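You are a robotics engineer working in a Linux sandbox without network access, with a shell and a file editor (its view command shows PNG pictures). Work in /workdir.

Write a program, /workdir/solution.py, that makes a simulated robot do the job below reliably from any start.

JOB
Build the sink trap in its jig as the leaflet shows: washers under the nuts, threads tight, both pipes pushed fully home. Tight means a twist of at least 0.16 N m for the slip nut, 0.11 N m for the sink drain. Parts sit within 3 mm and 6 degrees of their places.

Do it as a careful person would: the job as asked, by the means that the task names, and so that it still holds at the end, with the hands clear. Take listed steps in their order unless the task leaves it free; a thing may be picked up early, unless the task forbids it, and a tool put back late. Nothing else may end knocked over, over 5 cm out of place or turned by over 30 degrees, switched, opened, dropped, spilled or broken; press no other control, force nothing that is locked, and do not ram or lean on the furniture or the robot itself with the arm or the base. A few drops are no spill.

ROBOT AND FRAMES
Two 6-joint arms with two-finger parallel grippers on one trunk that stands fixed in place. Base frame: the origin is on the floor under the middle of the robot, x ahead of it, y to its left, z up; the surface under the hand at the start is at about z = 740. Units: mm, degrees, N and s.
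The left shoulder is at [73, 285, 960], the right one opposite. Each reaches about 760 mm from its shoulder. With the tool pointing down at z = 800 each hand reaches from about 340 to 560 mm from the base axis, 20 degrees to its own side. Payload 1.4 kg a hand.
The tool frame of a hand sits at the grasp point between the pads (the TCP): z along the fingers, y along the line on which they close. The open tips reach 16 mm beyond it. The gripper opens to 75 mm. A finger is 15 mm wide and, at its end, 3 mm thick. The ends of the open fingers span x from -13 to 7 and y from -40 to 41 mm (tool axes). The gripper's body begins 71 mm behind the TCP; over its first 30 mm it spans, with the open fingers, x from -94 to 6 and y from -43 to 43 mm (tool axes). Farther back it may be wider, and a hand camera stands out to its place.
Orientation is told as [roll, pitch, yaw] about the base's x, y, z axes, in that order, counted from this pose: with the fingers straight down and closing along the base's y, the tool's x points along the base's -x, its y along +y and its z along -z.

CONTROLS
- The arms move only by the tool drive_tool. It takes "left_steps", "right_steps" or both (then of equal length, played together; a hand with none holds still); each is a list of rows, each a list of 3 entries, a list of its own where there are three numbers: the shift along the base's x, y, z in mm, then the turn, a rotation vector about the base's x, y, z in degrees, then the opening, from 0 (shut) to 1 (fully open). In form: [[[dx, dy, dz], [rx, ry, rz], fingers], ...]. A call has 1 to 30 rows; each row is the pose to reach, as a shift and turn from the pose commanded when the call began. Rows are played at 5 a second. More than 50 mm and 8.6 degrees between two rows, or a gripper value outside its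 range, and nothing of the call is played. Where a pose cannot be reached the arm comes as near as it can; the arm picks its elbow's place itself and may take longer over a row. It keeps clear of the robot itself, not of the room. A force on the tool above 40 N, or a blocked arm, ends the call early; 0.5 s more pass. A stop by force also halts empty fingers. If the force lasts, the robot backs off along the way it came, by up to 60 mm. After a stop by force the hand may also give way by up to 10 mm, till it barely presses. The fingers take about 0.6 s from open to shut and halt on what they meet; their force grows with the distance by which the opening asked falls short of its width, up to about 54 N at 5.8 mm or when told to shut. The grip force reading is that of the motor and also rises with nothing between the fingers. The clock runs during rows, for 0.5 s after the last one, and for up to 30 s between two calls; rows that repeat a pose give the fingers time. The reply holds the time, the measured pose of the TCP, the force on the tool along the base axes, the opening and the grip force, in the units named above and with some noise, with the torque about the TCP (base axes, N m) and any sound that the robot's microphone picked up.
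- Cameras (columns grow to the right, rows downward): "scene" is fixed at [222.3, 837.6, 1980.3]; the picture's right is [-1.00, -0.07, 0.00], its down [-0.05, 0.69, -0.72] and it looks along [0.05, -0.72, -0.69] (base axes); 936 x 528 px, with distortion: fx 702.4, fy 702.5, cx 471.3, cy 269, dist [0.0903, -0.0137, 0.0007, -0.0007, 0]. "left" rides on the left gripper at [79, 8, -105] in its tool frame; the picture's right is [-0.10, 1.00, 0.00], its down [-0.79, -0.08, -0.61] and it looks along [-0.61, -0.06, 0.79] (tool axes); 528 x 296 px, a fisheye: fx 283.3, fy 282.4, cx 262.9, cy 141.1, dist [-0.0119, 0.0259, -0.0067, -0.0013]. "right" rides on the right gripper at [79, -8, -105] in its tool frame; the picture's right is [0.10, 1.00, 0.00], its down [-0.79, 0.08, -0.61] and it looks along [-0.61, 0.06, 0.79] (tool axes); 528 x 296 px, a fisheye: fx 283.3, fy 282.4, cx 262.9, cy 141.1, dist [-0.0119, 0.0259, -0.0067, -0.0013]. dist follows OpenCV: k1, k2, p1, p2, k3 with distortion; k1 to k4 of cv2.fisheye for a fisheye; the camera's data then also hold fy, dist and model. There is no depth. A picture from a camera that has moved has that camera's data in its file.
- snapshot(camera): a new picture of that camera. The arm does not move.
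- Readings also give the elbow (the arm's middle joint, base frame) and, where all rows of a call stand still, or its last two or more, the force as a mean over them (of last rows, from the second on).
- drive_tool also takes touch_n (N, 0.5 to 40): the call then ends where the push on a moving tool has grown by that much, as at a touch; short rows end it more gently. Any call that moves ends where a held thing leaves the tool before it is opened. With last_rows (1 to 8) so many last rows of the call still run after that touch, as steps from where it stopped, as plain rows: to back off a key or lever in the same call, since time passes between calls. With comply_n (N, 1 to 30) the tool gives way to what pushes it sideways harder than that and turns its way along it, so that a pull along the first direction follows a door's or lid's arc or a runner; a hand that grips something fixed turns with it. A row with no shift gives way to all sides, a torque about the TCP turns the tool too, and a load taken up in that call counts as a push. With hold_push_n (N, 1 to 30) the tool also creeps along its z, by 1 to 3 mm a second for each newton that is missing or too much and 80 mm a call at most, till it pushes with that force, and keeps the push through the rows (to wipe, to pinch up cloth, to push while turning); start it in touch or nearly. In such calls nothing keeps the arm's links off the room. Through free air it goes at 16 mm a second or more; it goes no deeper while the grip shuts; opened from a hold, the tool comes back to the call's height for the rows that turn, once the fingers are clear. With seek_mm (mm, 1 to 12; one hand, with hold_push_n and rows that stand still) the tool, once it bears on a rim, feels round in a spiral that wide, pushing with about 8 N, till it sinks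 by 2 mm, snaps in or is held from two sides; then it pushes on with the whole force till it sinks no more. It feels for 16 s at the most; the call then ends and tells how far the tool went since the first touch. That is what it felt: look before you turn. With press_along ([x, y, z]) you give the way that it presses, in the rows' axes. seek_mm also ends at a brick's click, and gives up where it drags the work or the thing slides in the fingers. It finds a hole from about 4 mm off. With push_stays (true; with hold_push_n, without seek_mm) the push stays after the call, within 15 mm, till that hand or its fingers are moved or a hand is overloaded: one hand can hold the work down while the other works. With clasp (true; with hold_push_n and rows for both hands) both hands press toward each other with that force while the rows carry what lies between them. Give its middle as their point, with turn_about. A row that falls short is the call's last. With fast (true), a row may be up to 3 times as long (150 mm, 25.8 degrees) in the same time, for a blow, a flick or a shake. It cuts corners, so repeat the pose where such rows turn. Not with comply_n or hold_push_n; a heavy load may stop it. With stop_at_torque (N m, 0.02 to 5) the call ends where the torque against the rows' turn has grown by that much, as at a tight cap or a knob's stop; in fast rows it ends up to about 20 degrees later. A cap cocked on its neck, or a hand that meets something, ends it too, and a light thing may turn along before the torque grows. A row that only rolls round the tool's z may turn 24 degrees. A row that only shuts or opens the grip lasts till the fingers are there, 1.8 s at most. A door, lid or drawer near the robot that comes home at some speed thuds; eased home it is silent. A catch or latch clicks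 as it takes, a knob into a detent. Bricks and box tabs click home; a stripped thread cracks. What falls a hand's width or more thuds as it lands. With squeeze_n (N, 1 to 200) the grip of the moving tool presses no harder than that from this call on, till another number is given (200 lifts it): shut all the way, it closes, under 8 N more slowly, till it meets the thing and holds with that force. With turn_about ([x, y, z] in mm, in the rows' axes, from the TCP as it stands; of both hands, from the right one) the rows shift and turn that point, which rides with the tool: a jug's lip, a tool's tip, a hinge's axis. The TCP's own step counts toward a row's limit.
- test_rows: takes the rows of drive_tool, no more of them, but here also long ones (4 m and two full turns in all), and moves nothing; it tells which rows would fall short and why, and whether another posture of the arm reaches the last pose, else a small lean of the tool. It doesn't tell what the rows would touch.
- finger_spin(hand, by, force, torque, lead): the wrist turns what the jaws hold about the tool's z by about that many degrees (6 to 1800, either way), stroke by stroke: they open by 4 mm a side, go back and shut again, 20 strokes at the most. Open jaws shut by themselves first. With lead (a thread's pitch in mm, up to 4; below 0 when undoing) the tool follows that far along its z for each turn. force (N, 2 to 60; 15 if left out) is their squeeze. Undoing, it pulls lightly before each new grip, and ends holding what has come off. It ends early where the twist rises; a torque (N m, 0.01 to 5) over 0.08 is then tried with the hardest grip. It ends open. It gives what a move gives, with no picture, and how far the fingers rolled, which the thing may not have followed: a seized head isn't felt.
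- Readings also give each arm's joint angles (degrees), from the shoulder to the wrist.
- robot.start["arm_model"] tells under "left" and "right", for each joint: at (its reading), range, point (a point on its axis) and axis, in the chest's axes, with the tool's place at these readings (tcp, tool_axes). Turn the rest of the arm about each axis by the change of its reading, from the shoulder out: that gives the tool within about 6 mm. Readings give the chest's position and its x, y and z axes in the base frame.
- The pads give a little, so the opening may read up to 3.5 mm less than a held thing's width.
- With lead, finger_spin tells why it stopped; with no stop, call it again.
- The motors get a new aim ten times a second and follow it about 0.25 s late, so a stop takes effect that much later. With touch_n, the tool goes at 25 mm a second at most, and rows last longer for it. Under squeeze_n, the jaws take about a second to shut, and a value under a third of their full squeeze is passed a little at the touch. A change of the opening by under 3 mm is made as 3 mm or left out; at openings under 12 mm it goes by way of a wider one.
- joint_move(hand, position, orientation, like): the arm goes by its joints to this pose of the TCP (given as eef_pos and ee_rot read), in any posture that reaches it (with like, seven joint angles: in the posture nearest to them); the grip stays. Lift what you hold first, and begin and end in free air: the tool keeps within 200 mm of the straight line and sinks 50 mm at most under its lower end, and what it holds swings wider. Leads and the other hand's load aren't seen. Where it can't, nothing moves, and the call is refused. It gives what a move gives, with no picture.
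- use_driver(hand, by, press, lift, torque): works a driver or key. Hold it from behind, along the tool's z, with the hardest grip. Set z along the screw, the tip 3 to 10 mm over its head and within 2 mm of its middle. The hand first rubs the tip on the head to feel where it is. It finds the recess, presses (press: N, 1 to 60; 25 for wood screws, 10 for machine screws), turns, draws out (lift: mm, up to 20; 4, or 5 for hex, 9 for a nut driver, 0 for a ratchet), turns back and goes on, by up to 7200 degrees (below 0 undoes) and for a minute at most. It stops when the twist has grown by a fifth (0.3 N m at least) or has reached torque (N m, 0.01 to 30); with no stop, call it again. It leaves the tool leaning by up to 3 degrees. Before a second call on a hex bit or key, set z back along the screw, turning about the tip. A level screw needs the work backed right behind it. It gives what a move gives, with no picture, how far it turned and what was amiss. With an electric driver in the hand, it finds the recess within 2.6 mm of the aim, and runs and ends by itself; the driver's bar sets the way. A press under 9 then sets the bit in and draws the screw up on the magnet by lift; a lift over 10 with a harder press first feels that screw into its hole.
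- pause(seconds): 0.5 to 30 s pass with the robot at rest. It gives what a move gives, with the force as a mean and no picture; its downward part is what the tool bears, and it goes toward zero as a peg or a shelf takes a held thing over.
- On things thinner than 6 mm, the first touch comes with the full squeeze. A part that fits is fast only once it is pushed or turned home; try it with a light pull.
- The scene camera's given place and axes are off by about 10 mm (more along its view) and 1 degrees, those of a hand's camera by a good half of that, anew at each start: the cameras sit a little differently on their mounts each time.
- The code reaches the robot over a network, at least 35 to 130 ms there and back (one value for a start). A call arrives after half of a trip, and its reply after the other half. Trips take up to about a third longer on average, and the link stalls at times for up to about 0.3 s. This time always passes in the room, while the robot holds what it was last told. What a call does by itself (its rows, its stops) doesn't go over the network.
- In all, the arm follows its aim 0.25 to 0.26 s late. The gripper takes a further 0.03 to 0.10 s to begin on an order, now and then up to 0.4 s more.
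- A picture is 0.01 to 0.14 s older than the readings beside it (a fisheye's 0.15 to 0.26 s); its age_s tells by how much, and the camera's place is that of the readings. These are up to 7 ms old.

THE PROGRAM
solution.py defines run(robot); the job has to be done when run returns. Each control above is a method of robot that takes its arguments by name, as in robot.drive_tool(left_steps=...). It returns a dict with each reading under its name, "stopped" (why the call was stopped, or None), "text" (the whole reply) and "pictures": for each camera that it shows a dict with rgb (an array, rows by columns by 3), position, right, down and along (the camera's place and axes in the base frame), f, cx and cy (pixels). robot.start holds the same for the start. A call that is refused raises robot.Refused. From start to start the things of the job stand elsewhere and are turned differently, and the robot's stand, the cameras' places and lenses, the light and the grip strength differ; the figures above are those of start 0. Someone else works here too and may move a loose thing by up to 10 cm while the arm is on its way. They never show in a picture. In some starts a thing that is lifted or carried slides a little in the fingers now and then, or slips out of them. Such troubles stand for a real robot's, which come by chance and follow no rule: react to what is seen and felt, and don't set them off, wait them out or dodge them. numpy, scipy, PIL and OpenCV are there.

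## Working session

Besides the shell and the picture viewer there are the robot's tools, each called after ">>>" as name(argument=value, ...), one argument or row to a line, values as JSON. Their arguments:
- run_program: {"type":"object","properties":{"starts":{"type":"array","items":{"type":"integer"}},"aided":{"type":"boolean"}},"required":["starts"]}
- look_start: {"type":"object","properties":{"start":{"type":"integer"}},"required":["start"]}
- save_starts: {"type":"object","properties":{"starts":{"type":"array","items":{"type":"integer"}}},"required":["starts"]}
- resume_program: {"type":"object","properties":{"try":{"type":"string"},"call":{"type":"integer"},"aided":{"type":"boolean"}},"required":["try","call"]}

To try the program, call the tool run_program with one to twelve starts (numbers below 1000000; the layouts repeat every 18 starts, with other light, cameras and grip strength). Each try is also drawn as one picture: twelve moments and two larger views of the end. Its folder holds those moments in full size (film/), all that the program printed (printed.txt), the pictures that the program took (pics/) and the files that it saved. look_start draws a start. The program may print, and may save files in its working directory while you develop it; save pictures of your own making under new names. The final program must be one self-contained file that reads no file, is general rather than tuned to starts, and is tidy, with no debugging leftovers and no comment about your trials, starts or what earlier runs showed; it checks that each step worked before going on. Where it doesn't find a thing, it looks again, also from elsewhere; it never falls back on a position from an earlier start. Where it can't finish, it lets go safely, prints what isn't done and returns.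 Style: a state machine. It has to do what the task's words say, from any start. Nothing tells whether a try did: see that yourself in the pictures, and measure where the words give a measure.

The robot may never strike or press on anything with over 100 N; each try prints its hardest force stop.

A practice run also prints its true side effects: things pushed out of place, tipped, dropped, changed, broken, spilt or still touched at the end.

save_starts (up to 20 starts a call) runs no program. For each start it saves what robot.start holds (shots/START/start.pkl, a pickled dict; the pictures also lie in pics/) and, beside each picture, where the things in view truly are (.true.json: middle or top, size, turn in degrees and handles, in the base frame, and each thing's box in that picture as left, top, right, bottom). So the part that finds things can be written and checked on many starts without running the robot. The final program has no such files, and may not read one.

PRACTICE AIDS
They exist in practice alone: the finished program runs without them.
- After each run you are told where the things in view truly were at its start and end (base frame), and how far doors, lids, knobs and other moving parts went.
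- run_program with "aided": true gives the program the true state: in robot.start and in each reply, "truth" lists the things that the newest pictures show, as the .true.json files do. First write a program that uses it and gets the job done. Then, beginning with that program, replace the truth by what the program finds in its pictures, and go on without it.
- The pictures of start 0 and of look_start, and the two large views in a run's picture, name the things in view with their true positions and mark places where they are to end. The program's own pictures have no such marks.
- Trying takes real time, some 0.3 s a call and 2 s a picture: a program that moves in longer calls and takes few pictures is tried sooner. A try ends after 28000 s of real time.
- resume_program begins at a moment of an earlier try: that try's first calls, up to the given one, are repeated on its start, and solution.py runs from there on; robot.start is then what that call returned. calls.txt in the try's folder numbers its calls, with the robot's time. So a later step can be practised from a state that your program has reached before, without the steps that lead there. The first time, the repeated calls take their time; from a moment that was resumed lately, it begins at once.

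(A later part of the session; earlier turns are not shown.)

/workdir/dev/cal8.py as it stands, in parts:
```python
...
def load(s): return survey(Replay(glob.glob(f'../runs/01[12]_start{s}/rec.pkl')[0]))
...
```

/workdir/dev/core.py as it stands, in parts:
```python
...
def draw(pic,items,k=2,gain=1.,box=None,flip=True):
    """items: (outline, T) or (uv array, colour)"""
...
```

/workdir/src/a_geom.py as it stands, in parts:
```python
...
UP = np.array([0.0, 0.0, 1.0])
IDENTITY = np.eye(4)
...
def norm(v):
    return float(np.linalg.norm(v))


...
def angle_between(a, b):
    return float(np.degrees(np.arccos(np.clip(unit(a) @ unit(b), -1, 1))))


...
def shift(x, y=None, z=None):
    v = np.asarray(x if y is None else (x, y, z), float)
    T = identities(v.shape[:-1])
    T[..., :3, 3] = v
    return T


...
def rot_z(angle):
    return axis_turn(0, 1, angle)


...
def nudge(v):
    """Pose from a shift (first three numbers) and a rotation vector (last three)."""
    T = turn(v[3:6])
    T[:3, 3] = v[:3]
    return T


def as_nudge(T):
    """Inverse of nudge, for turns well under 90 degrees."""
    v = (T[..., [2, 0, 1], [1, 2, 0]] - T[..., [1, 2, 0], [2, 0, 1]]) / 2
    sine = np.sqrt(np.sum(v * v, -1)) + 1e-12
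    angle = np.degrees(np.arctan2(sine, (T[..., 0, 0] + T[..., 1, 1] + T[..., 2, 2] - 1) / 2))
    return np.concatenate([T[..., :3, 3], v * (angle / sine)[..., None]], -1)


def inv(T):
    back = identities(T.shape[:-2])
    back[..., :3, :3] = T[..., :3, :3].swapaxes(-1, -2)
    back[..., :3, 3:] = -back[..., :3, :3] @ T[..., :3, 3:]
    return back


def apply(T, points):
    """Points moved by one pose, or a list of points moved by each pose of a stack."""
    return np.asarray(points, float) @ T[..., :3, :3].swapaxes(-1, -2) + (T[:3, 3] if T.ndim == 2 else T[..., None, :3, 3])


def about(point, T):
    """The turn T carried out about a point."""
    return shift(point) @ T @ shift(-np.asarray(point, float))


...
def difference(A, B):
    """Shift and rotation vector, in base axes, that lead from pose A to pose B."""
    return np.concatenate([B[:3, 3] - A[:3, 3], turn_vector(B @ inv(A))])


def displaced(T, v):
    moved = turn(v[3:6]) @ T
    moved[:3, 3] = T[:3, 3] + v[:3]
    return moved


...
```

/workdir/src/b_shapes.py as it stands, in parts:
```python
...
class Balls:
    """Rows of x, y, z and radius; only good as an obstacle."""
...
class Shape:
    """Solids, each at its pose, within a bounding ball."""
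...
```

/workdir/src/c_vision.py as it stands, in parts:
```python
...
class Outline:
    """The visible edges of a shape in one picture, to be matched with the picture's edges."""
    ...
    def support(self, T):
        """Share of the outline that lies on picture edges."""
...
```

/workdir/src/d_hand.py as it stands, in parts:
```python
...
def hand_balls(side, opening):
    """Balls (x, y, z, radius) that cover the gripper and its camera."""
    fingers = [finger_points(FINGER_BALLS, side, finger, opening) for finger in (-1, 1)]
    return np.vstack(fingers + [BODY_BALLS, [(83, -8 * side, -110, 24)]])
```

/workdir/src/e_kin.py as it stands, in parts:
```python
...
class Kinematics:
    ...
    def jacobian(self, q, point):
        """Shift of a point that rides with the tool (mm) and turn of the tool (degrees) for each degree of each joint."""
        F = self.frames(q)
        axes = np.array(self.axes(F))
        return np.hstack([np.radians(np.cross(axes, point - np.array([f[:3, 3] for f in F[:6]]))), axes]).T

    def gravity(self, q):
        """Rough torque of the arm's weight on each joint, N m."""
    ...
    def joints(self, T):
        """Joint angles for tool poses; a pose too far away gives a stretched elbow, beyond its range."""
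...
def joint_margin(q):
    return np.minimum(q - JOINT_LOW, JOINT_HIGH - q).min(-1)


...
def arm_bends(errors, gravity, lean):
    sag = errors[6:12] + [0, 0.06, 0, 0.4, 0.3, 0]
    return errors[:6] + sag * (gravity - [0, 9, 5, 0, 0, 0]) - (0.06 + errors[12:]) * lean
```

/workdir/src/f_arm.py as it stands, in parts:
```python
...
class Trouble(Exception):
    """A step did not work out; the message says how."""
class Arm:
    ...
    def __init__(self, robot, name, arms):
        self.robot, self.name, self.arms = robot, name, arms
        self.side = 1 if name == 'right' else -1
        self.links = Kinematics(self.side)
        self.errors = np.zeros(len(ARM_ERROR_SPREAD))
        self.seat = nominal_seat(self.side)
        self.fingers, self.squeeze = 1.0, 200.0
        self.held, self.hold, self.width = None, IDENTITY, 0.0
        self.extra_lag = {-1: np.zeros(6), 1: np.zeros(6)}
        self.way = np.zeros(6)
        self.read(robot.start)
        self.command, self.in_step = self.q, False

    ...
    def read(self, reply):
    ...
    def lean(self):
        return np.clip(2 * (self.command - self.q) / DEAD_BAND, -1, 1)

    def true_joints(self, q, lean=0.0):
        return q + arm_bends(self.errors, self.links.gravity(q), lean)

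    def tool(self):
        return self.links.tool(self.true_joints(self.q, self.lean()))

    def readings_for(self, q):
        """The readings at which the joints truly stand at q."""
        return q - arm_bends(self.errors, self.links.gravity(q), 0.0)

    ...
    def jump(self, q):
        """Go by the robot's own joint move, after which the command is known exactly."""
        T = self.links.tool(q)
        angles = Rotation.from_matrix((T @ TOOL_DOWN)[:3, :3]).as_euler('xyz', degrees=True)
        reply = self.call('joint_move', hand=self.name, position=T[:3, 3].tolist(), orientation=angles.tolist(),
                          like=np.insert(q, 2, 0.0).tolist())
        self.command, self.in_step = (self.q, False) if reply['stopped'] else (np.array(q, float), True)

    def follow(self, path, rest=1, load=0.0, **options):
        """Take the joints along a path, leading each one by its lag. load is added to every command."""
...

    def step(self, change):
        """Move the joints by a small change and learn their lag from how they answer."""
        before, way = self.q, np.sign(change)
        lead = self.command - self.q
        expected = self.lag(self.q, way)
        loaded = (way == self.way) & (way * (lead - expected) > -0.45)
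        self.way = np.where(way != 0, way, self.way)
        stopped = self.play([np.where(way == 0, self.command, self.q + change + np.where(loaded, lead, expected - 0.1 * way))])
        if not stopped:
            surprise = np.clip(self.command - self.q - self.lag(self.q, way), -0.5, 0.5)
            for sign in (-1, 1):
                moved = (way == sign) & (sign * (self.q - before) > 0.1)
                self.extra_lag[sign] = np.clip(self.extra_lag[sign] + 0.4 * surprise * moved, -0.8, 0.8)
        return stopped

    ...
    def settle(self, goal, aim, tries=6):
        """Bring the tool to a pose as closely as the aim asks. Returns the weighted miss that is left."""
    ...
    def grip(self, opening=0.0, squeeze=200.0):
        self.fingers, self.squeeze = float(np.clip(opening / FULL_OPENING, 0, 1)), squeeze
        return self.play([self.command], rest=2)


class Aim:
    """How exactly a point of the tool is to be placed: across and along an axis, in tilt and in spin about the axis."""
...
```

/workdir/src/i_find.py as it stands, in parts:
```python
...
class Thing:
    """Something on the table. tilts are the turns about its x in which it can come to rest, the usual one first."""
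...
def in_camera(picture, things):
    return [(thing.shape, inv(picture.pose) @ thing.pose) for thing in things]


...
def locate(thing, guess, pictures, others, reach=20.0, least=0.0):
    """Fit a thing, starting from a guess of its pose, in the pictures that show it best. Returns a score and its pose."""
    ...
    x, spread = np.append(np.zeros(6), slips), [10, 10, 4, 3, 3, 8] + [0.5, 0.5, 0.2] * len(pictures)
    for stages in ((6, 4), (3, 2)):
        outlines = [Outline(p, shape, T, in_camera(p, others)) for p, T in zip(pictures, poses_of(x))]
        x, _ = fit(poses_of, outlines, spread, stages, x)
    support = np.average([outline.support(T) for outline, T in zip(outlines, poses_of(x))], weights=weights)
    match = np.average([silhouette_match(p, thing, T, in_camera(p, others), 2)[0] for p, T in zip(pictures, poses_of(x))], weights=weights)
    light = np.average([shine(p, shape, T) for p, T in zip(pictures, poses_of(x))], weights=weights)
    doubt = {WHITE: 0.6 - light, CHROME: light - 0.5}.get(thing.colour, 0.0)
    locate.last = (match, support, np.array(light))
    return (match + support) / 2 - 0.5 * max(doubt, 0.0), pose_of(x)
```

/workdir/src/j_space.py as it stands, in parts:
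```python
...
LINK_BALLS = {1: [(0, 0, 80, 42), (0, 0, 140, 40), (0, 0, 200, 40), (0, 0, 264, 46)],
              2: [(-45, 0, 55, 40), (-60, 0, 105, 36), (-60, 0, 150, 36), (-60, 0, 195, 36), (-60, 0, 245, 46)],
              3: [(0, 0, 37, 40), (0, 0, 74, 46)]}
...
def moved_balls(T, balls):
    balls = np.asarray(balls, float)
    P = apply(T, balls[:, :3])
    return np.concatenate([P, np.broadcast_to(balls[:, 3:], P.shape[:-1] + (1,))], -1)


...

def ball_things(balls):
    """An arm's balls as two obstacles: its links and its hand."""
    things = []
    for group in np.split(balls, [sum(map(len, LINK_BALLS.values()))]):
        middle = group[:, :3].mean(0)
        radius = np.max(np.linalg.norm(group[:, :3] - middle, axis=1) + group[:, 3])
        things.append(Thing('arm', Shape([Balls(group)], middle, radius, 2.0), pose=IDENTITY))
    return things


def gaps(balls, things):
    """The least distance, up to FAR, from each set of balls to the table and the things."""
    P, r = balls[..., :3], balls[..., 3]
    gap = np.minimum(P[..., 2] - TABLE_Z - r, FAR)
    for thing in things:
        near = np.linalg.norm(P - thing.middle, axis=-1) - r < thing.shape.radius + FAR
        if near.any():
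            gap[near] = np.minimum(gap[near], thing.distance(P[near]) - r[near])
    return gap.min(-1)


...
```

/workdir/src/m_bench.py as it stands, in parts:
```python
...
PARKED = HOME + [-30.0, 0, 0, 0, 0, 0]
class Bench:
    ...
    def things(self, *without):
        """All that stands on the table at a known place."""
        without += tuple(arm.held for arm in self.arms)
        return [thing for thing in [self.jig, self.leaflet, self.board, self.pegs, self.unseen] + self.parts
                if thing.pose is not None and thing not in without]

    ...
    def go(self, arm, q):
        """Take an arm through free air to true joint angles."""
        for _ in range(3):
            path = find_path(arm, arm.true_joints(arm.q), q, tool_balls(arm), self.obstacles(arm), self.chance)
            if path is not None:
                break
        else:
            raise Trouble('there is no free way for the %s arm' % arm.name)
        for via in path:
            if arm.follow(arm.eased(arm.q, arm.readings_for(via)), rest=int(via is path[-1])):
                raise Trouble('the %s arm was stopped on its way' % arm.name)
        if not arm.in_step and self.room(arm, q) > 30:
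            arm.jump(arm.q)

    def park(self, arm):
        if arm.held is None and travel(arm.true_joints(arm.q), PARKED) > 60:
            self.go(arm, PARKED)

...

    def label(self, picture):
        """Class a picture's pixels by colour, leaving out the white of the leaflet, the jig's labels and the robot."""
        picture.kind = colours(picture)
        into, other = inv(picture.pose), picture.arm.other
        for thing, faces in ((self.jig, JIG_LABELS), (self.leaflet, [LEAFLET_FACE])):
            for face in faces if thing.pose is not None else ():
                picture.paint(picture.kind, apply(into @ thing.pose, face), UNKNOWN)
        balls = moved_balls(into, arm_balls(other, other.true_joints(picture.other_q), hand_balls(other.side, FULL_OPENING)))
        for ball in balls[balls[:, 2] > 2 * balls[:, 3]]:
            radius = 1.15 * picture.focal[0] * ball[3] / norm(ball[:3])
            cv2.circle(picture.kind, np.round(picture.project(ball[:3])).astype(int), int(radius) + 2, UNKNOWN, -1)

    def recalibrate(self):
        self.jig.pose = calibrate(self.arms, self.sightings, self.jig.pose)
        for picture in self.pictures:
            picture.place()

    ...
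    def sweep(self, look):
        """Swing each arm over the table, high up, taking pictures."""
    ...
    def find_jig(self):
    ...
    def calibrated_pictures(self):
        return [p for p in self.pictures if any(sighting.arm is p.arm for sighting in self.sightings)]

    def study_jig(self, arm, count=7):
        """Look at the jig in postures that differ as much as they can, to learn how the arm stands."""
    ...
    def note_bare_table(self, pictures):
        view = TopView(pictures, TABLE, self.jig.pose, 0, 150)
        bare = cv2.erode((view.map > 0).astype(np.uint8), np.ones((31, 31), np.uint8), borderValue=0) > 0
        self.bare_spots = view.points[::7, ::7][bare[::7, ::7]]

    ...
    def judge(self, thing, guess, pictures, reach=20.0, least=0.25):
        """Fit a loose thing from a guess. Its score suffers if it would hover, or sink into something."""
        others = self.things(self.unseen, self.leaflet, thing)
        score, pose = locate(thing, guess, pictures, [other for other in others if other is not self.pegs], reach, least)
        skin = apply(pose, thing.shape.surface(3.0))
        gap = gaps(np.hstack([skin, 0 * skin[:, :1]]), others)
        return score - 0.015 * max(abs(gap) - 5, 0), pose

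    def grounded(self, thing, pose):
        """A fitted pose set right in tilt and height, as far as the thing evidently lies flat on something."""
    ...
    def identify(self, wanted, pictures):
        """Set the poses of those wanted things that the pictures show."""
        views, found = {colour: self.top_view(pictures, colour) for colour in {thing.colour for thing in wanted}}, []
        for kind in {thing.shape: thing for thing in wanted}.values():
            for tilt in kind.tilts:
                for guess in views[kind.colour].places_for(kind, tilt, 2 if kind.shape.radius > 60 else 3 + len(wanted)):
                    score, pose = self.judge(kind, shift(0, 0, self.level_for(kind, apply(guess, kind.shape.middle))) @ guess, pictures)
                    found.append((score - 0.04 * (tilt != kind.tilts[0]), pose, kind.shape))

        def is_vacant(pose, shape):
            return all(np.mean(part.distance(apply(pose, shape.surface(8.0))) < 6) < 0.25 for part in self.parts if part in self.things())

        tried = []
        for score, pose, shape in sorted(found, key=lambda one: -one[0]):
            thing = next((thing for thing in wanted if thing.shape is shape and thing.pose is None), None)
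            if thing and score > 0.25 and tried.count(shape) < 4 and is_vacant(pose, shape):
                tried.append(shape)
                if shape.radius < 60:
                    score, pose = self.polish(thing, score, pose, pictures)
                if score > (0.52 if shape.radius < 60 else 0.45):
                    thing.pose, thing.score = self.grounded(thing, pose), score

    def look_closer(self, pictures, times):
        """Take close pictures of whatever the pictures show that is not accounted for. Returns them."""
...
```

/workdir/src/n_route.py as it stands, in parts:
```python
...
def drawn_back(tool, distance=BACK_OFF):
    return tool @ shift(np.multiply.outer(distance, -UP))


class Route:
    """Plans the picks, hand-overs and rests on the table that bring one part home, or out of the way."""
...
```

```bash
cd /workdir; python - <<'E'
import re
p='src/a_geom.py'; s=open(p).read()
s+='''

def spun(pose, like):
    """A pose turned about its own z till it is as much like another as it can be."""
    M = inv(pose) @ like
    return pose @ rot_z(np.degrees(np.arctan2(M[1, 0] - M[0, 1], M[0, 0] + M[1, 1])))
'''
open(p,'w').write(s)
p='src/f_arm.py'; s=open(p).read()
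s=s.replace('''        self.errors = np.zeros(len(ARM_ERROR_SPREAD))
''','''        self.errors, self.drift = np.zeros(len(ARM_ERROR_SPREAD)), np.zeros(6)
''')
s=s.replace('''        return q + arm_bends(self.errors, self.links.gravity(q), lean)''','''        return q + self.drift + arm_bends(self.errors, self.links.gravity(q), lean)''')
s=s.replace('''        return q - arm_bends(self.errors, self.links.gravity(q), 0.0)''','''        return q - self.drift - arm_bends(self.errors, self.links.gravity(q), 0.0)''')
s=s.replace('''    def step(self, change):''','''    def glide(self, goal, load=0.0, pace=10.0, point=(0, 0, 0), **options):
        """Take a point of the tool in a straight line to where it is at the pose `goal`, by `pace` mm a row at most."""
        start, goal = self.tool() @ shift(point), goal @ shift(point)
        way = difference(start, goal)
        count = int(1.5 * max(norm(way[:3]), 2 * norm(way[3:])) / pace) + 2
        poses = np.array([displaced(start, way * share) for share in (1 - np.cos(np.linspace(0, np.pi, count + 1)[1:])) / 2])
        path = self.links.joints(poses @ inv(shift(point)))
        if joint_margin(path).min() < -1.5:
            raise Trouble('the %s arm cannot reach that far' % self.name)
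        return self.follow(path - self.true_joints(self.q, self.lean()) + self.q, load=load, **options)

    def load_for(self, point, force, torque=(0, 0, 0)):
        """The lead of the joints' commands with which the tool exerts a force (N) at a point, and a torque (N m)."""
        J = self.links.jacobian(self.true_joints(self.q), point)
        return (np.degrees(np.asarray(force) @ J[:3]) / 1000 + np.asarray(torque) @ J[3:]) / STIFFNESS

    def step(self, change):''')
open(p,'w').write(s)
p='src/i_find.py'; s=open(p).read()
s=s.replace("    locate.last = (match, support, np.array(light))\n","")
open(p,'w').write(s)
p='src/m_bench.py'; s=open(p).read()
s=s.replace("thing.pose, thing.score = self.grounded(thing, pose), score","thing.pose = self.grounded(thing, pose)")
s=s.replace('''        for _ in range(3):
            path = find_path''','''        arm.drift = np.zeros(6)
        for _ in range(3):
            path = find_path''')
s=s.replace('''        without += tuple(arm.held for arm in self.arms)''','''        without += tuple(arm.held for arm in self.arms)''')
open(p,'w').write(s)
E
cat > src/o_gauge.py <<'E'


# ---------------------------------------------------------------- watching a hand at work

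LOOSE = np.array([4.0, 4.0, 1.0, 2.0, 2.0, 3.0])  # doubts about a pose: shift, then turn
SEATED = np.array([0.5, 0.5, 0.5, 0.5, 0.5, 1.0])
HANDED = np.array([4.0, 4.0, 4.0, 2.0, 2.0, 2.0])
GRIPPED = np.array([1.5, 0.3, 1.5, 0.7, 3.0, 0.7])


class Gauge:
    """Follows, picture by picture, how a hand and the part in it stand toward a target.

    It corrects the arm's joint angles, the target's pose and the pose of the part in the hand.
    """
    DRIFT = np.array([0.2, 0.25, 0.25, 0.5, 0.5, 0.5])

    def __init__(self, bench, arm, target=None, doubt=SEATED):
        self.bench, self.arm, self.target = bench, arm, target
        self.first_doubt = np.diag(np.concatenate([self.DRIFT, doubt, GRIPPED]) ** 2)
        self.doubt, self.support = self.first_doubt, {}

    def landmarks(self):
        standing = [self.bench.jig] + [part for part in self.bench.parts if part.fitted]
        return [thing for thing in standing if thing is not self.target] if self.target in standing else []

    def look(self, stages=((5, 3), (2, 2)), picture=None):
        """Take a picture and learn from it. Returns the share of each thing's outline that it bears out."""
        arm, target, held = self.arm, self.target, self.arm.held
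        picture = picture or self.bench.look(arm)
        q = arm.true_joints(picture.q, picture.lean)
        watched = self.landmarks() + [thing for thing in (target, held) if thing]

        def poses_of(x):
            into = inv(arm.links.tool(q + x[:6]) @ arm.seat)
            return [inv(arm.seat) @ nudge(x[12:]) @ arm.hold if thing is held else
                    into @ about(thing.middle, nudge(x[6:12])) @ thing.pose if thing is target else
                    into @ thing.pose for thing in watched]

        x, prior = np.zeros(18), np.linalg.inv(self.doubt + 0.06 * self.first_doubt)
        screens = in_camera(picture, self.bench.screens(arm, *watched))
        for reaches in stages:
            placed = [(thing.shape, T) for thing, T in zip(watched, poses_of(x))]
            outlines = [Outline(picture, *one, screens + [other for other in placed if other is not one]) for one in placed]
            x, information = fit(poses_of, outlines, prior, reaches, x)
        self.support = {thing: outline.support(T) for thing, outline, T in zip(watched, outlines, poses_of(x))}
        self.doubt, arm.drift = np.linalg.inv(information), arm.drift + x[:6]
        if target:
            target.pose = about(target.middle, nudge(x[6:12])) @ target.pose
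        if held:
            arm.hold = nudge(x[12:]) @ arm.hold
        note('gauge', self, picture, outlines, poses_of(0 * x), x)
        return self.support
E
python - <<'E'
p='/workdir/src/o_gauge.py'; s=open(p).read()
s=s.replace("""        self.doubt, arm.drift = np""","""        note('gauge', self, picture, outlines, poses_of(x), x)
        self.doubt, arm.drift = np""").replace("        note('gauge', self, picture, outlines, poses_of(0 * x), x)\n","")
open(p,'w').write(s)
p='/workdir/src/m_bench.py'; s=open(p).read()
s=s.replace('''    def label(self, picture):''','''    def screens(self, arm, *without):
        """What may hide things from an arm's camera."""
        other, camera = arm.other, (arm.tool() @ arm.seat)[:3, 3]
        hand = moved_balls(other.tool(), hand_balls(other.side, other.opening)) + [0, 0, 0, 3.0]
        things = self.things(self.unseen, self.leaflet, self.pegs, *without) + [ball_thing(hand)]
        return [thing for thing in things if norm(thing.middle - camera) < thing.shape.radius + 260]

    def label(self, picture):''')
open(p,'w').write(s)
p='/workdir/src/j_space.py'; s=open(p).read()
a=s.index('def ball_things'); b=s.index('def gaps')
s=s[:a]+'''def ball_thing(balls):
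    middle = balls[:, :3].mean(0)
    radius = np.max(np.linalg.norm(balls[:, :3] - middle, axis=1) + balls[:, 3])
    return Thing('arm', Shape([Balls(balls)], middle, radius, 2.0), pose=IDENTITY)


def ball_things(balls):
    """An arm's balls as two obstacles: its links and its hand."""
    return [ball_thing(group) for group in np.split(balls, [sum(map(len, LINK_BALLS.values()))])]


'''+s[b:]
open(p,'w').write(s)
E
cat > src/p_handle.py <<'E'


# ---------------------------------------------------------------- taking, handing over and putting down

def checked(stopped, doing):
    if stopped:
        raise Trouble('the hand was stopped while %s' % doing)


def likeness(part, pose, like):
    """A part's pose; a round part's is spun to be like another."""
    return spun(pose, like) if part.is_round else pose


def stand_off(bench, move):
    """Bring a hand, opened as planned, to where it begins to reach for a part."""
    arm = move.arm
    arm.grip(move.opening)
    bench.go(arm, arm.links.joints(drawn_back(move.tool)))


def reach_in(bench, part, move, planned, doubt):
    """From the stand-off, put the open fingers round the part, watching it on the way."""
    arm = move.arm
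    gauge = Gauge(bench, arm, part, doubt)
    aim = Aim(PAD, UP, across=0.9, along=0.7, tilt=1.5, spin=1.5)

    def goal():
        return likeness(part, part.pose, planned) @ move.grip

    for back in (20.0, 7.0):
        checked(arm.glide(drawn_back(goal(), back)), 'reaching for the ' + part.name)
        if gauge.look()[part] < 0.35:
            raise Trouble('the %s is not where it was' % part.name)
    checked(arm.glide(goal()), 'reaching for the ' + part.name)
    arm.settle(goal(), aim)
    gauge.look(((2, 2),))
    left = arm.settle(goal(), aim)
    note('reached', arm, left, difference(arm.tool(), goal()))


def close_on(part, move):
    """Shut the fingers on the part and note how it lies in them."""
    arm = move.arm
    hold = inv(arm.tool()) @ part.pose
    arm.grip(0.0, part.squeeze)
    note('closed', arm, move.width)
    if not move.width - 7 < arm.opening < move.width + 4:
        raise Trouble('the fingers did not close on the ' + part.name)
    slip = as_nudge(likeness(part, hold, inv(move.grip)) @ move.grip) * [1, 0, 1, 0, 1, 0]
    arm.held, arm.hold, arm.width = part, nudge(slip) @ inv(move.grip), move.width


def check_hold(bench, arm):
    """Make sure that the part is still in the hand, and see how it lies there."""
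    part = arm.held
    if arm.opening < arm.width - 9 or Gauge(bench, arm).look(((8, 5, 3), (2, 2)))[part] < 0.35:
        raise Trouble('the %s has slipped' % part.name)


def let_go(arm, opening):
    """Open the hand and draw it back."""
    part = arm.held
    arm.grip(opening)
    arm.held = None
    checked(arm.glide(drawn_back(arm.tool())), 'leaving the ' + part.name)


def pick(bench, part, move):
    arm, planned = move.arm, part.pose
    bench.park(arm.other)
    stand_off(bench, move)
    score, pose = bench.judge(part, part.pose, [bench.look(arm)])
    note('spotted', part, score, pose)
    if score < 0.45:
        raise Trouble('the %s is not where it was' % part.name)
    part.pose = pose
    reach_in(bench, part, move, planned, LOOSE)
    close_on(part, move)
    checked(arm.glide(shift(LIFT * UP) @ arm.tool()), 'lifting the ' + part.name)
    check_hold(bench, arm)


def hand_over(bench, part, move):
    taker, giver = move.arm, move.arm.other
    bench.park(taker)
    bench.go(giver, giver.links.joints(move.tool))
    check_hold(bench, giver)
    part.pose = planned = giver.tool() @ giver.hold
    stand_off(bench, move._replace(tool=planned @ move.grip))
    Gauge(bench, taker, part, HANDED).look(((10, 7, 5), (3, 2)))
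    reach_in(bench, part, move, planned, HANDED)
    close_on(part, move)
    let_go(giver, min(giver.width + 20, FULL_OPENING))
    check_hold(bench, taker)
    bench.park(giver)


def put(bench, part, move):
    arm, rest = move.arm, move.tool @ inv(move.grip)
    bench.park(arm.other)
    bench.go(arm, arm.links.joints(shift(LIFT * UP) @ move.tool))
    check_hold(bench, arm)
    goal = likeness(part, rest, arm.tool() @ arm.hold) @ inv(arm.hold)
    checked(arm.glide(shift(4 * UP) @ goal), 'putting down the ' + part.name)
    arm.settle(shift(4 * UP) @ goal, Aim(PAD, across=3))
    checked(arm.glide(shift(-1.5 * UP) @ goal, pace=4), 'putting down the ' + part.name)
    part.pose = rest
    let_go(arm, move.opening)
E
cat > src/r_job.py <<'E'


# ---------------------------------------------------------------- the job, as a state machine

class Job:
    """Each state is a method that returns the next state."""

    def __init__(self, robot):
        self.bench = Bench(robot)
        self.part, self.move = None, None

    def survey(self):
        bench = self.bench
        for arm in sorted(bench.arms, key=lambda arm: abs(arm.tool()[1, 3])):
            arm.jump(PARKED)
        bench.sweep(lambda arm: bench.pictures.append(arm.look()))
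        bench.find_jig()
        for arm in bench.arms:
            bench.study_jig(arm)
        bench.recalibrate()
        for picture in bench.pictures:
            bench.label(picture)
        return self.take_stock

    def take_stock(self):
        bench = self.bench
        pictures = bench.calibrated_pictures()
        bench.identify([bench.board], pictures)
        bench.pegs.pose = bench.board.pose
        bench.identify([part for part in bench.parts if part.shape.radius > 60 or part.colour in (BLUE, RED)], pictures)
        pictures += bench.look_closer(pictures, 2)
        bench.identify([part for part in bench.parts if part.pose is None], pictures)
        bench.note_bare_table(pictures)
        bench.unseen.pose, bench.pictures = None, []
        return self.choose

    def choose(self):
        self.part = next((part for part in self.bench.parts if not part.fitted), None)
        return self.plan if self.part else None

    def plan(self):
        moves = Route(self.bench, self.part).plan()
        note('plan', self.part, moves)
        if not moves:
            raise Trouble('no way was found to handle the ' + self.part.name)
        self.move = moves[0]
        return self.place if self.move.kind == 'place' else self.handle

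    def handle(self):
        {'pick': pick, 'pass': hand_over, 'put': put}[self.move.kind](self.bench, self.part, self.move)
        return self.plan

    def place(self):
        return None
E
cat >> dev/core.py <<'E'
NOTES={}
def note(kind,*a):
    if kind in NOTES: NOTES[kind](*a)
E
cat > dev/ck.py <<'E'
from core import *
import io,sys,core,traceback
SH={k:v for k,v in globals().items() if isinstance(v,Shape)}
class P(pickle.Pickler):
    def persistent_id(s,o):
        if o is s.robot: return 'robot'
        if isinstance(o,Shape): return next((k for k,v in SH.items() if v is o),None)
class U(pickle.Unpickler):
    def persistent_load(s,k): return s.robot if k=='robot' else SH[k]
def save(o,robot,name):
    with open(name,'wb') as f: p=P(f); p.robot=robot; p.dump(o)
def restore(name,robot=None):
    with open(name,'rb') as f: u=U(f); u.robot=robot; return u.load()
class Proxy:
    def __init__(s,robot,n=0): s.r,s.n,s.start,s.Refused,s.last,s.truth=robot,n,robot.start,robot.Refused,robot.start,None
    def __getattr__(s,k):
        def f(**a):
            s.n+=1; r=getattr(s.r,k)(**a)
            if k!='snapshot': s.last=r
            if r.get('truth'): s.truth=r['truth']
            if r.get('stopped'): log('STOPPED',k,r['stopped'])
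            for key in r:
                if 'sound' in key.lower() or 'heard' in key.lower(): log('SOUND',key,r[key])
            return r
        return f
R=[None]
def log(*a):
    with open('log.txt','a') as f: print('%d'%(R[0].n if R[0] else 0),*[round(float(x),2) if isinstance(x,(float,np.floating)) else x for x in a],file=f)
def desc(m):
    if m.kind=='pass': return 'pass>%s z%d'%(m.arm.name[0],apply(m.grip,PAD)[2])
    return '%s %s z%d t%d j3=%d o%d'%(m.kind,m.arm.name[0],apply(m.grip,PAD)[2],angle_between(m.tool[:3,2],-UP),m.arm.links.joints(m.tool)[2],m.opening-m.width)
def n_gauge(g,pic,outs,poses,x):
    log('  gauge',g.arm.name[0],' '.join('%s %.2f/%d'%(t.name.split()[-1],s,o.count) for (t,s),o in zip(g.support.items(),outs)),'drift',x[:6].round(1),*(('tgt',x[6:12].round(1)) if g.target else ()),*(('hold',x[12:].round(1)) if g.arm.held else ()))
    os.makedirs('g',exist_ok=True); cv2.imwrite('g/%d.jpg'%(R[0].n if R[0] else 0),draw(pic,list(zip(outs,poses)),3,box=((263,120),300,230))[...,::-1])
NOTES.update(gauge=n_gauge,reached=lambda a,left,d:log('  reached',left,d.round(1)),closed=lambda a,w:log('  closed',a.opening,w,R[0].last[a.name+'_grip_force']),
    spotted=lambda p,s,T:log('  spotted',p.name,s,difference(p.pose,T).round(1)),plan=lambda p,ms:log('PLAN',p.name,' | '.join(map(desc,ms)) if ms else None),log=log)
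def checkpoint(job,state):
    keep=job.bench.pictures; job.bench.pictures=keep if state=='take_stock' else []
    save((job,state),R[0],'ck_%d_%s.pkl'%(R[0].n,state)); job.bench.pictures=keep
def begin(robot,ck=None):
    """ck: (try, call)"""
    if ck is None or 'time' not in robot.start or robot.start['time']==0:
        R[0]=Proxy(robot); job=Job(R[0]); return job,job.survey
    R[0]=Proxy(robot,ck[1]); f=sorted(glob.glob('/workdir/runs/%s*/ck_%d_*.pkl'%ck),key=os.path.getmtime)[-1 if len(ck)<3 else ck[2]]
    job,state=restore(f,R[0]); return job,getattr(job,state)
def machine(job,state,until=lambda job,state:False):
    while state:
        checkpoint(job,state.__name__); log('STATE',state.__name__,job.part.name if job.part else '','t=%.0f cpu=%.0f'%(R[0].last.get('time',0),time.process_time()))
        if until(job,state.__name__): return state
        try: state=state()
        except Trouble as e: log('TROUBLE',e); print(e); return None
E
cat > solution.py <<'E'
import sys; sys.path.insert(0,'/workdir/dev')
from ck import *
def run(robot):
    job,state=begin(robot)
    machine(job,state)
E
```

```text
(no output)
```

>>> run_program(
  starts=[2,7],
)

```text
start 2: the program ran to its end; ended at 351 s after 161 calls; force stops 0; side effects: tr bend is still touched; picture: runs/018_start2/film.png
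truly, at the start (base frame, mm): trap bend middle [585.0, 273.0, 760.0], turned -93.0 degrees; slip washer middle [383.0, -86.0, 767.0], turned -103.0 degrees; slip washer middle [367.0, -154.0, 767.0], turned -103.0 degrees; wall flange middle [596.0, 476.0, 748.0], turned -172.0 degrees; tailpiece gasket middle [351.0, -222.0, 767.0], turned -103.0 degrees; drain strainer middle [622.0, 54.0, 757.0], turned 138.0 degrees; slip nut middle [485.0, 388.0, 750.0], turned -85.0 degrees; slip nut middle [417.0, 575.0, 750.0], turned -92.0 degrees; chrome tailpiece middle [421.0, -256.0, 770.0], turned 168.0 degrees; wall arm middle [493.0, -395.0, 756.0], turned -5.0 degrees; sink drain middle [724.0, 393.0, 759.0], turned 127.0 degrees; peg board middle [400.0, -167.0, 757.0], turned -103.0 degrees
truly, at the end (base frame, mm): trap bend middle [381.0, 111.0, 932.0], turned -57.0 degrees; slip washer middle [383.0, -86.0, 767.0], turned -103.0 degrees; slip washer middle [367.0, -154.0, 767.0], turned -103.0 degrees; wall flange middle [596.0, 476.0, 748.0], turned -172.0 degrees; tailpiece gasket middle [351.0, -222.0, 767.0], turned -103.0 degrees; drain strainer middle [622.0, 54.0, 757.0], turned 138.0 degrees; slip nut middle [485.0, 388.0, 750.0], turned -85.0 degrees; slip nut middle [417.0, 575.0, 750.0], turned -92.0 degrees; chrome tailpiece middle [421.0, -256.0, 770.0], turned 168.0 degrees; wall arm middle [493.0, -395.0, 756.0], turned -5.0 degrees; sink drain middle [724.0, 393.0, 759.0], turned 127.0 degrees; peg board middle [400.0, -167.0, 757.0], turned -103.0 degrees; trap leaflet middle [807.0, -9.0, 873.0], turned -92.0 degrees

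start 7: the program ran to its end; ended at 383 s after 169 calls; force stops 0; side effects: tr bend is still touched; picture: runs/018_start7/film.png
truly, at the start (base frame, mm): trap bend middle [442.0, 244.0, 760.0], turned -107.0 degrees; slip washer middle [464.0, -101.0, 767.0], turned -91.0 degrees; slip washer middle [463.0, -171.0, 767.0], turned -91.0 degrees; wall flange middle [434.0, 539.0, 748.0], turned 73.0 degrees; tailpiece gasket middle [462.0, -241.0, 767.0], turned -91.0 degrees; drain strainer middle [585.0, -36.0, 762.0], turned 41.0 degrees; slip nut middle [418.0, 102.0, 750.0], turned 33.0 degrees; slip nut middle [612.0, 270.0, 750.0], turned 45.0 degrees; chrome tailpiece middle [658.0, -102.0, 756.0], turned 16.0 degrees; wall arm middle [552.0, -378.0, 756.0], turned -7.0 degrees; sink drain middle [703.0, 486.0, 759.0], turned 118.0 degrees; peg board middle [498.0, -177.0, 757.0], turned -91.0 degrees
truly, at the end (base frame, mm): trap bend middle [394.0, 60.0, 1125.0], turned -76.0 degrees; slip washer middle [464.0, -101.0, 767.0], turned -91.0 degrees; slip washer middle [463.0, -171.0, 767.0], turned -91.0 degrees; wall flange middle [434.0, 539.0, 748.0], turned 73.0 degrees; tailpiece gasket middle [462.0, -241.0, 767.0], turned -91.0 degrees; drain strainer middle [585.0, -36.0, 762.0], turned 41.0 degrees; slip nut middle [418.0, 102.0, 750.0], turned 33.0 degrees; slip nut middle [612.0, 270.0, 750.0], turned 45.0 degrees; chrome tailpiece middle [658.0, -102.0, 756.0], turned 16.0 degrees; wall arm middle [552.0, -378.0, 756.0], turned -7.0 degrees; sink drain middle [703.0, 486.0, 759.0], turned 118.0 degrees; peg board middle [498.0, -177.0, 757.0], turned -91.0 degrees
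```

```bash
cd /workdir; cat runs/018*/log.txt
```

```text
0 STATE survey  t=0 cpu=1
68 STATE take_stock  t=157 cpu=11
108 STATE choose  t=259 cpu=35
108 STATE plan trap bend t=259 cpu=35
108 PLAN trap bend pick l z116 t12 j3=71 o22 | pass>r z97 | place r z97 t30 j3=59 o22
108 STATE handle trap bend t=259 cpu=37
112   spotted trap bend 0.83 [ 1.3 -0.9 -1.3 -0.3 -0.1 -0.2]
114   gauge l bend 0.76/423 drift [-0. -0. -0. -0.  0.  0.] tgt [ 0.  -0.2 -0.1 -0.1  0.1 -0.1]
116   gauge l bend 0.73/428 drift [ 0.  0.  0.  0. -0. -0.] tgt [ 0.4  0.  -0.   0.1 -0.1 -0. ]
124   gauge l bend 0.76/437 drift [ 0.  0.  0.  0. -0.  0.] tgt [ 0.1  0.5  0.  -0.  -0.1  0. ]
127   reached 1.21 [-0.2 -0.1 -0.4  0.1 -1.6  0.2]
128   closed 42.0 43 55.8
130   gauge l bend 0.77/375 drift [0. 0. 0. 0. 0. 0.] hold [-0.   0.1  0.4 -0.2  0.1  0.1]
130 STATE plan trap bend t=303 cpu=38
130 PLAN trap bend pass>r z97 | place r z97 t30 j3=59 o22
130 STATE handle trap bend t=303 cpu=39
133   gauge l bend 0.77/375 drift [0. 0. 0. 0. 0. 0.] hold [ 0.1  0.1 -0.2 -0.   0.2 -0.1]
138   gauge r bend 0.71/347 drift [ 0.  -0.  -0.  -0.1 -0.1 -0. ] tgt [ 1.1  0.4 -0.8  0.1  0.7 -0.5]
140   gauge r bend 0.79/389 drift [-0.  0. -0.  0.  0. -0.] tgt [-0.7 -0.2  0.1  0.1  0.   0.3]
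142   gauge r bend 0.78/376 drift [ 0.  0.  0.  0. -0. -0.] tgt [ 0.2  0.1  0.1  0.  -0.  -0. ]
150   gauge r bend 0.80/379 drift [ 0. -0. -0. -0. -0. -0.] tgt [-0.1 -0.6 -0.2 -0.   0.2 -0.2]
156   reached 2.87 [-1.3 -0.9  1.4  0.5  0.2  1.3]
157   closed 42.0 43 56.3
160   gauge r bend 0.77/342 drift [0. 0. 0. 0. 0. 0.] hold [-0.4  0.  -0.2 -1.   0.1  0.1]
161 STATE plan trap bend t=350 cpu=41
161 PLAN trap bend place r z94 t29 j3=57 o22
161 STATE place trap bend t=350 cpu=41
0 STATE survey  t=0 cpu=1
68 STATE take_stock  t=160 cpu=11
113 STATE choose  t=280 cpu=44
113 STATE plan trap bend t=280 cpu=44
113 PLAN trap bend pick l z79 t2 j3=89 o22 | pass>r z97 | place r z97 t30 j3=65 o22
113 STATE handle trap bend t=280 cpu=46
117   spotted trap bend 0.9 [-1.5  3.5 -2.4 -0.2  0.8 -0.2]
119   gauge l bend 0.93/566 drift [-0.  -0.   0.   0.1  0.  -0. ] tgt [ 0.5 -0.5 -0.1 -0.4 -0.1  0. ]
121   gauge l bend 0.92/581 drift [ 0. -0. -0. -0. -0. -0.] tgt [-0.3  0.2 -0.  -0.   0.1  0.1]
129   gauge l bend 0.88/588 drift [ 0.  0.  0. -0.  0.  0.] tgt [ 0.   0.1  0.1 -0.  -0.1 -0.1]
135   reached 2.15 [-1.   0.1 -1.3 -0.4 -0.5  0.5]
136   closed 34.1 35 52.2
138   gauge l bend 0.91/527 drift [0. 0. 0. 0. 0. 0.] hold [ 0.2  0.  -0.4  0.2 -0.1 -0.3]
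138 STATE plan trap bend t=334 cpu=47
138 PLAN trap bend pass>r z97 | place r z97 t30 j3=65 o22
138 STATE handle trap bend t=334 cpu=48
141   gauge l bend 0.81/528 drift [0. 0. 0. 0. 0. 0.] hold [-0.3 -0.   0.7  0.5  0.1  0.1]
146   gauge r bend 0.79/342 drift [ 0.   0.1  0.1  0.2 -0.   0.1] tgt [-0.6 -0.8  1.5  0.5 -1.  -0.7]
148   gauge r bend 0.80/354 drift [ 0. -0. -0. -0. -0.  0.] tgt [ 0.5 -0.4 -0.4 -0.2  0.2  0.1]
150   gauge r bend 0.83/358 drift [-0.  0.  0.  0.  0. -0.] tgt [-0.4 -0.3  0.8  0.1  0.2  0.1]
158   gauge r bend 0.84/379 drift [ 0.  0.  0.  0. -0.  0.] tgt [-0.2 -0.4  0.2 -0.2 -0.  -0. ]
164   reached 2.54 [-0.6 -1.8  0.7 -0.3 -0.3  1.5]
165   closed 42.2 43 52.5
168   gauge r bend 0.76/254 drift [0. 0. 0. 0. 0. 0.] hold [-0.6 -0.2 -0.7 -0.2 -0.5  0.7]
169 STATE plan trap bend t=383 cpu=49
169 PLAN trap bend place r z95 t27 j3=61 o22
169 STATE place trap bend t=383 cpu=50
```

```bash
cd /workdir; cat > solution.py <<'E'
import sys; sys.path.insert(0,'/workdir/dev')
from ck import *
def run(robot):
    job,state=begin(robot,('018_start2',161))
    b=job.bench; a=job.move.arm; T=shift(0,0,110)@job.move.tool
    b.go(a,a.links.joints(T)); rng=np.random.default_rng(0)
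    old=Arm.step
    def step(s,ch):
        q,c=s.q,s.command; w=s.way.copy(); r=old(s,ch)
        log('way',w.astype(int),'ask',ch.round(2),'got',(s.q-q).round(2),'lead',(c-q).round(1),'->',(s.command-s.q).round(1)); return r
    Arm.step=step
    for k in range(4):
        G=shift(rng.normal(size=3)*8)@T; a.glide(G); log('glided',difference(a.tool(),G).round(1),'grav',a.links.gravity(a.q).round(1))
        left=a.settle(G,Aim(PAD, UP, across=0.9, along=0.7, tilt=1.5, spin=1.5)); log('left',left,difference(a.tool(),G).round(1))
E
```

```text
(no output)
```

>>> resume_program(
  try="018_start2",
  call=161,
)

```text
start 2: the program crashed; ended at 356 s after 1 calls; force stops 0; side effects: tr bend is still touched; picture: runs/019_start2/film.png
truly, at the start (base frame, mm): trap bend middle [585.0, 273.0, 760.0], turned -93.0 degrees; slip washer middle [383.0, -86.0, 767.0], turned -103.0 degrees; slip washer middle [367.0, -154.0, 767.0], turned -103.0 degrees; wall flange middle [596.0, 476.0, 748.0], turned -172.0 degrees; tailpiece gasket middle [351.0, -222.0, 767.0], turned -103.0 degrees; drain strainer middle [622.0, 54.0, 757.0], turned 138.0 degrees; slip nut middle [485.0, 388.0, 750.0], turned -85.0 degrees; slip nut middle [417.0, 575.0, 750.0], turned -92.0 degrees; chrome tailpiece middle [421.0, -256.0, 770.0], turned 168.0 degrees; wall arm middle [493.0, -395.0, 756.0], turned -5.0 degrees; sink drain middle [724.0, 393.0, 759.0], turned 127.0 degrees; peg board middle [400.0, -167.0, 757.0], turned -103.0 degrees
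truly, at the end (base frame, mm): trap bend middle [488.0, 66.0, 878.0], turned -89.0 degrees; slip washer middle [383.0, -86.0, 767.0], turned -103.0 degrees; slip washer middle [367.0, -154.0, 767.0], turned -103.0 degrees; wall flange middle [596.0, 476.0, 748.0], turned -172.0 degrees; tailpiece gasket middle [351.0, -222.0, 767.0], turned -103.0 degrees; drain strainer middle [622.0, 54.0, 757.0], turned 138.0 degrees; slip nut middle [485.0, 388.0, 750.0], turned -85.0 degrees; slip nut middle [417.0, 575.0, 750.0], turned -92.0 degrees; chrome tailpiece middle [421.0, -256.0, 770.0], turned 168.0 degrees; wall arm middle [493.0, -395.0, 756.0], turned -5.0 degrees; sink drain middle [724.0, 393.0, 759.0], turned 127.0 degrees; peg board middle [400.0, -167.0, 757.0], turned -103.0 degrees; trap leaflet middle [807.0, -9.0, 873.0], turned -92.0 degrees
Traceback (most recent call last):
  File "solution.py", line 13, in run
    G=shift(rng.normal(size=3)*8)@T; a.glide(G); log('glided',difference(a.tool(),G).round(1),'grav',a.links.gravity(a.q).round(1))
                                     ~~~~~~~^^^
  File "/workdir/src/f_arm.py", line 142, in glide
    raise Trouble('the %s arm cannot reach that far' % self.name)
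core.Trouble: the right arm cannot reach that far
```

```bash
cd /workdir; ls runs | tail -1; cat runs/019*/log.txt; tail -2 runs/019*/calls.txt
```

```text
019_start2
161 350.5 s drive_tool
162 356.3 s drive_toolcat: 'runs/019*/log.txt': No such file or directory
```

```bash
cd /workdir; sed -i 's/T=shift(0,0,110)@job.move.tool/T=shift(-30,-20,85)@job.move.tool; log(a.links.joints(T))/' solution.py
```

```text
(no output)
```

>>> resume_program(
  try="018_start2",
  call=161,
)

```text
start 2: the program ran to its end; ended at 385 s after 28 calls; force stops 0; side effects: tr bend is still touched; picture: runs/020_start2/film.png
truly, at the start (base frame, mm): trap bend middle [585.0, 273.0, 760.0], turned -93.0 degrees; slip washer middle [383.0, -86.0, 767.0], turned -103.0 degrees; slip washer middle [367.0, -154.0, 767.0], turned -103.0 degrees; wall flange middle [596.0, 476.0, 748.0], turned -172.0 degrees; tailpiece gasket middle [351.0, -222.0, 767.0], turned -103.0 degrees; drain strainer middle [622.0, 54.0, 757.0], turned 138.0 degrees; slip nut middle [485.0, 388.0, 750.0], turned -85.0 degrees; slip nut middle [417.0, 575.0, 750.0], turned -92.0 degrees; chrome tailpiece middle [421.0, -256.0, 770.0], turned 168.0 degrees; wall arm middle [493.0, -395.0, 756.0], turned -5.0 degrees; sink drain middle [724.0, 393.0, 759.0], turned 127.0 degrees; peg board middle [400.0, -167.0, 757.0], turned -103.0 degrees
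truly, at the end (base frame, mm): trap bend middle [470.0, 50.0, 901.0], turned -90.0 degrees; slip washer middle [383.0, -86.0, 767.0], turned -103.0 degrees; wall flange middle [596.0, 476.0, 748.0], turned -172.0 degrees; tailpiece gasket middle [351.0, -222.0, 767.0], turned -103.0 degrees; drain strainer middle [622.0, 54.0, 757.0], turned 138.0 degrees; slip nut middle [485.0, 388.0, 750.0], turned -85.0 degrees; slip nut middle [417.0, 575.0, 750.0], turned -92.0 degrees; chrome tailpiece middle [421.0, -256.0, 770.0], turned 168.0 degrees; wall arm middle [493.0, -395.0, 756.0], turned -5.0 degrees; sink drain middle [724.0, 393.0, 759.0], turned 127.0 degrees; peg board middle [400.0, -167.0, 757.0], turned -103.0 degrees; trap leaflet middle [807.0, -9.0, 873.0], turned -92.0 degrees
```

```bash
cd /workdir; cat runs/020*/log.txt
```

```text
161 [37.47 41.81 59.89 49.54 94.65  6.52]
164 glided [ 2.9  1.3  4.1  0.6 -1.  -0. ] grav [ 0.  10.9  5.6  0.6 -0.   0. ]
165 way [-1 -1 -1  1 -1  1] ask [ 0.    0.   -0.75  0.    0.23  0.  ] got [-0.06  0.01 -0.69  0.17  0.18  0.  ] lead [-0.2 -1.7 -1.   0.2 -0.4  0.7] -> [-0.1 -1.7 -1.1  0.   0.5  0.7]
166 way [-1 -1 -1  1  1  1] ask [ 0.    0.    0.   -0.36  0.    0.17] got [-0.01 -0.05  0.02 -0.12  0.03  0.09] lead [-0.1 -1.7 -1.1  0.   0.5  0.7] -> [-0.1 -1.6 -1.1 -1.   0.5  0.8]
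167 way [-1 -1 -1 -1  1  1] ask [ 0.    0.    0.   -0.31  0.    0.23] got [ 0.02  0.02 -0.1  -0.02 -0.04  0.  ] lead [-0.1 -1.6 -1.1 -1.   0.5  0.8] -> [-0.1 -1.7 -1.  -1.3  0.5  1. ]
168 way [-1 -1 -1 -1  1  1] ask [ 0.    0.    0.   -0.18  0.    0.  ] got [-0.01  0.03 -0.07  0.02  0.02  0.04] lead [-0.1 -1.7 -1.  -1.3  0.5  1. ] -> [-0.1 -1.7 -0.9 -1.5  0.5  1. ]
169 way [-1 -1 -1 -1  1  1] ask [ 0.    0.    0.   -0.13  0.    0.11] got [ 0.01 -0.03 -0.02 -0.42  0.03  0.41] lead [-0.1 -1.7 -0.9 -1.5  0.5  1. ] -> [-0.1 -1.7 -0.9 -1.2  0.5  0.7]
170 way [-1 -1 -1 -1  1  1] ask [ 0.    0.    0.    0.34  0.   -0.23] got [ 0.01 -0.02 -0.02  0.6  -0.01 -0.26] lead [-0.1 -1.7 -0.9 -1.2  0.5  0.7] -> [-0.1 -1.6 -0.9  0.7  0.5 -0.4]
170 left 1.62 [ 0.5  0.3 -1.   0.  -0.5  0.5]
171 glided [ 1.9  0.6  6.4  0.8 -0.9 -0. ] grav [ 0.  10.9  5.6  0.6 -0.   0. ]
172 way [-1 -1  1 -1  1 -1] ask [ 0.   -0.68  0.   -0.38  0.21  0.  ] got [-0.01 -0.53 -0.01 -0.31  0.08 -0.12] lead [-0.3 -2.2  1.  -1.6  0.5 -0.6] -> [-0.3 -2.4  1.  -1.7  0.6 -0.4]
173 way [-1 -1  1 -1  1 -1] ask [ 0.   -0.15  0.    0.    0.09  0.  ] got [-0.02  0.02 -0.05  0.03 -0.02 -0.1 ] lead [-0.3 -2.4  1.  -1.7  0.6 -0.4] -> [-0.3 -2.5  1.  -1.7  0.7 -0.3]
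174 way [-1 -1  1 -1  1 -1] ask [ 0.   -0.14  0.    0.    0.    0.  ] got [ 0.01 -0.93  0.94 -0.92  0.32  0.07] lead [-0.3 -2.5  1.  -1.7  0.7 -0.3] -> [-0.3 -1.7  0.1 -0.8  0.4 -0.4]
175 way [-1 -1  1 -1  1 -1] ask [ 0.    0.    0.63 -0.57 -0.24  0.  ] got [-0.02 -0.05  0.59 -0.35 -0.41 -0.01] lead [-0.3 -1.7  0.1 -0.8  0.4 -0.4] -> [-0.3 -1.7  0.5 -1.3 -0.5 -0.4]
175 left 1.0 [ 0.7  0.3 -0.3 -0.   0.4 -0.1]
176 glided [ 0.5  3.   3.3  0.5 -0.8  0.1] grav [ 0.  11.3  5.6  0.6 -0.   0. ]
177 way [ 1  1 -1  1 -1  1] ask [ 0.    0.   -0.6   0.   -0.67  0.  ] got [ 0.07 -0.03 -0.17  0.02 -0.29  0.03] lead [ 0.3  1.  -0.8  0.  -0.4  0.6] -> [ 0.2  1.  -1.3  0.  -0.7  0.6]
178 way [ 1  1 -1  1 -1  1] ask [ 0.    0.   -0.39  0.   -0.17  0.  ] got [-0.05  0.26 -1.16  0.22 -0.31 -0.05] lead [ 0.2  1.  -1.3  0.  -0.7  0.6] -> [ 0.3  0.8 -0.5 -0.2 -0.6  0.6]
179 way [ 1  1 -1  1 -1  1] ask [0.   0.13 0.   0.32 0.   0.12] got [ 0.03  0.82 -0.1   1.14 -0.09 -0.02] lead [ 0.3  0.8 -0.5 -0.2 -0.6  0.6] -> [ 0.2  0.8 -0.4 -0.  -0.5  0.8]
180 way [ 1  1 -1  1 -1  1] ask [ 0.    0.   -1.27  0.41  0.   -0.28] got [ 0.01  0.08 -1.18  0.78  0.01 -0.1 ] lead [ 0.2  0.8 -0.4 -0.  -0.5  0.8] -> [ 0.2  0.7 -1.   0.2 -0.5 -0.6]
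181 way [ 1  1 -1  1 -1 -1] ask [ 0.    0.   -0.32  0.    0.18  0.  ] got [ 0.01  0.08 -1.01  0.61  0.13 -0.14] lead [ 0.2  0.7 -1.   0.2 -0.5 -0.6] -> [ 0.2  0.6 -0.3 -0.4  0.5 -0.5]
182 way [ 1  1 -1  1  1 -1] ask [ 0.    0.5  -0.4   0.    0.16  0.28] got [ 0.02  1.34 -0.88  0.02  0.2   0.12] lead [ 0.2  0.6 -0.3 -0.4  0.5 -0.5] -> [ 0.2  0.4 -0.2 -0.4  0.4  0.8]
182 left 7.51 [-1.2 -0.6  5.   0.9 -1.7 -0.4]
183 glided [-1.2  0.8  3.6  0.1 -0.6  0.1] grav [ 0.  10.6  5.6  0.6 -0.   0. ]
184 way [ 1 -1  1 -1  1  1] ask [ 0.   -0.42  0.    0.   -0.46 -0.22] got [ 0.06 -0.38  0.29 -0.21 -0.42 -0.17] lead [ 0.5 -2.3  1.2 -1.6  0.8  0.6] -> [ 0.4 -2.3  0.9 -1.4 -0.6 -0.5]
185 way [ 1 -1  1 -1 -1 -1] ask [ 0.   -0.2   0.    0.    0.   -0.44] got [ 0.11 -0.28  0.01 -0.01  0.06 -0.37] lead [ 0.4 -2.3  0.9 -1.4 -0.6 -0.5] -> [ 0.3 -2.3  0.9 -1.4 -0.6 -0.6]
186 way [ 1 -1  1 -1 -1 -1] ask [0.   0.   0.11 0.   0.4  0.29] got [ 0.02 -0.29  0.53 -0.35  0.28  0.29] lead [ 0.3 -2.3  0.9 -1.4 -0.6 -0.6] -> [ 0.3 -2.   0.5 -1.1  0.5  0.6]
187 way [ 1 -1  1 -1  1  1] ask [0.   0.   0.   0.   0.19 0.16] got [-0.01 -0.02  0.01 -0.02 -0.02  0.04] lead [ 0.3 -2.   0.5 -1.1  0.5  0.6] -> [ 0.3 -2.   0.4 -1.   0.7  0.8]
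188 way [ 1 -1  1 -1  1  1] ask [ 0.    0.    0.18 -0.21  0.2   0.13] got [ 0.    0.02 -0.01 -0.1   0.41  0.23] lead [ 0.3 -2.   0.4 -1.   0.7  0.8] -> [ 0.3 -2.   0.6 -1.2  0.5  0.7]
189 way [ 1 -1  1 -1  1  1] ask [0.   0.   0.13 0.   0.   0.42] got [ 0.01 -0.04  0.3  -0.07  0.09  0.2 ] lead [ 0.3 -2.   0.6 -1.2  0.5  0.7] -> [ 0.3 -1.9  0.5 -1.1  0.4  0.9]
189 left 1.21 [ 0.1  0.8  0.5 -0.1  0.   0.3]
```

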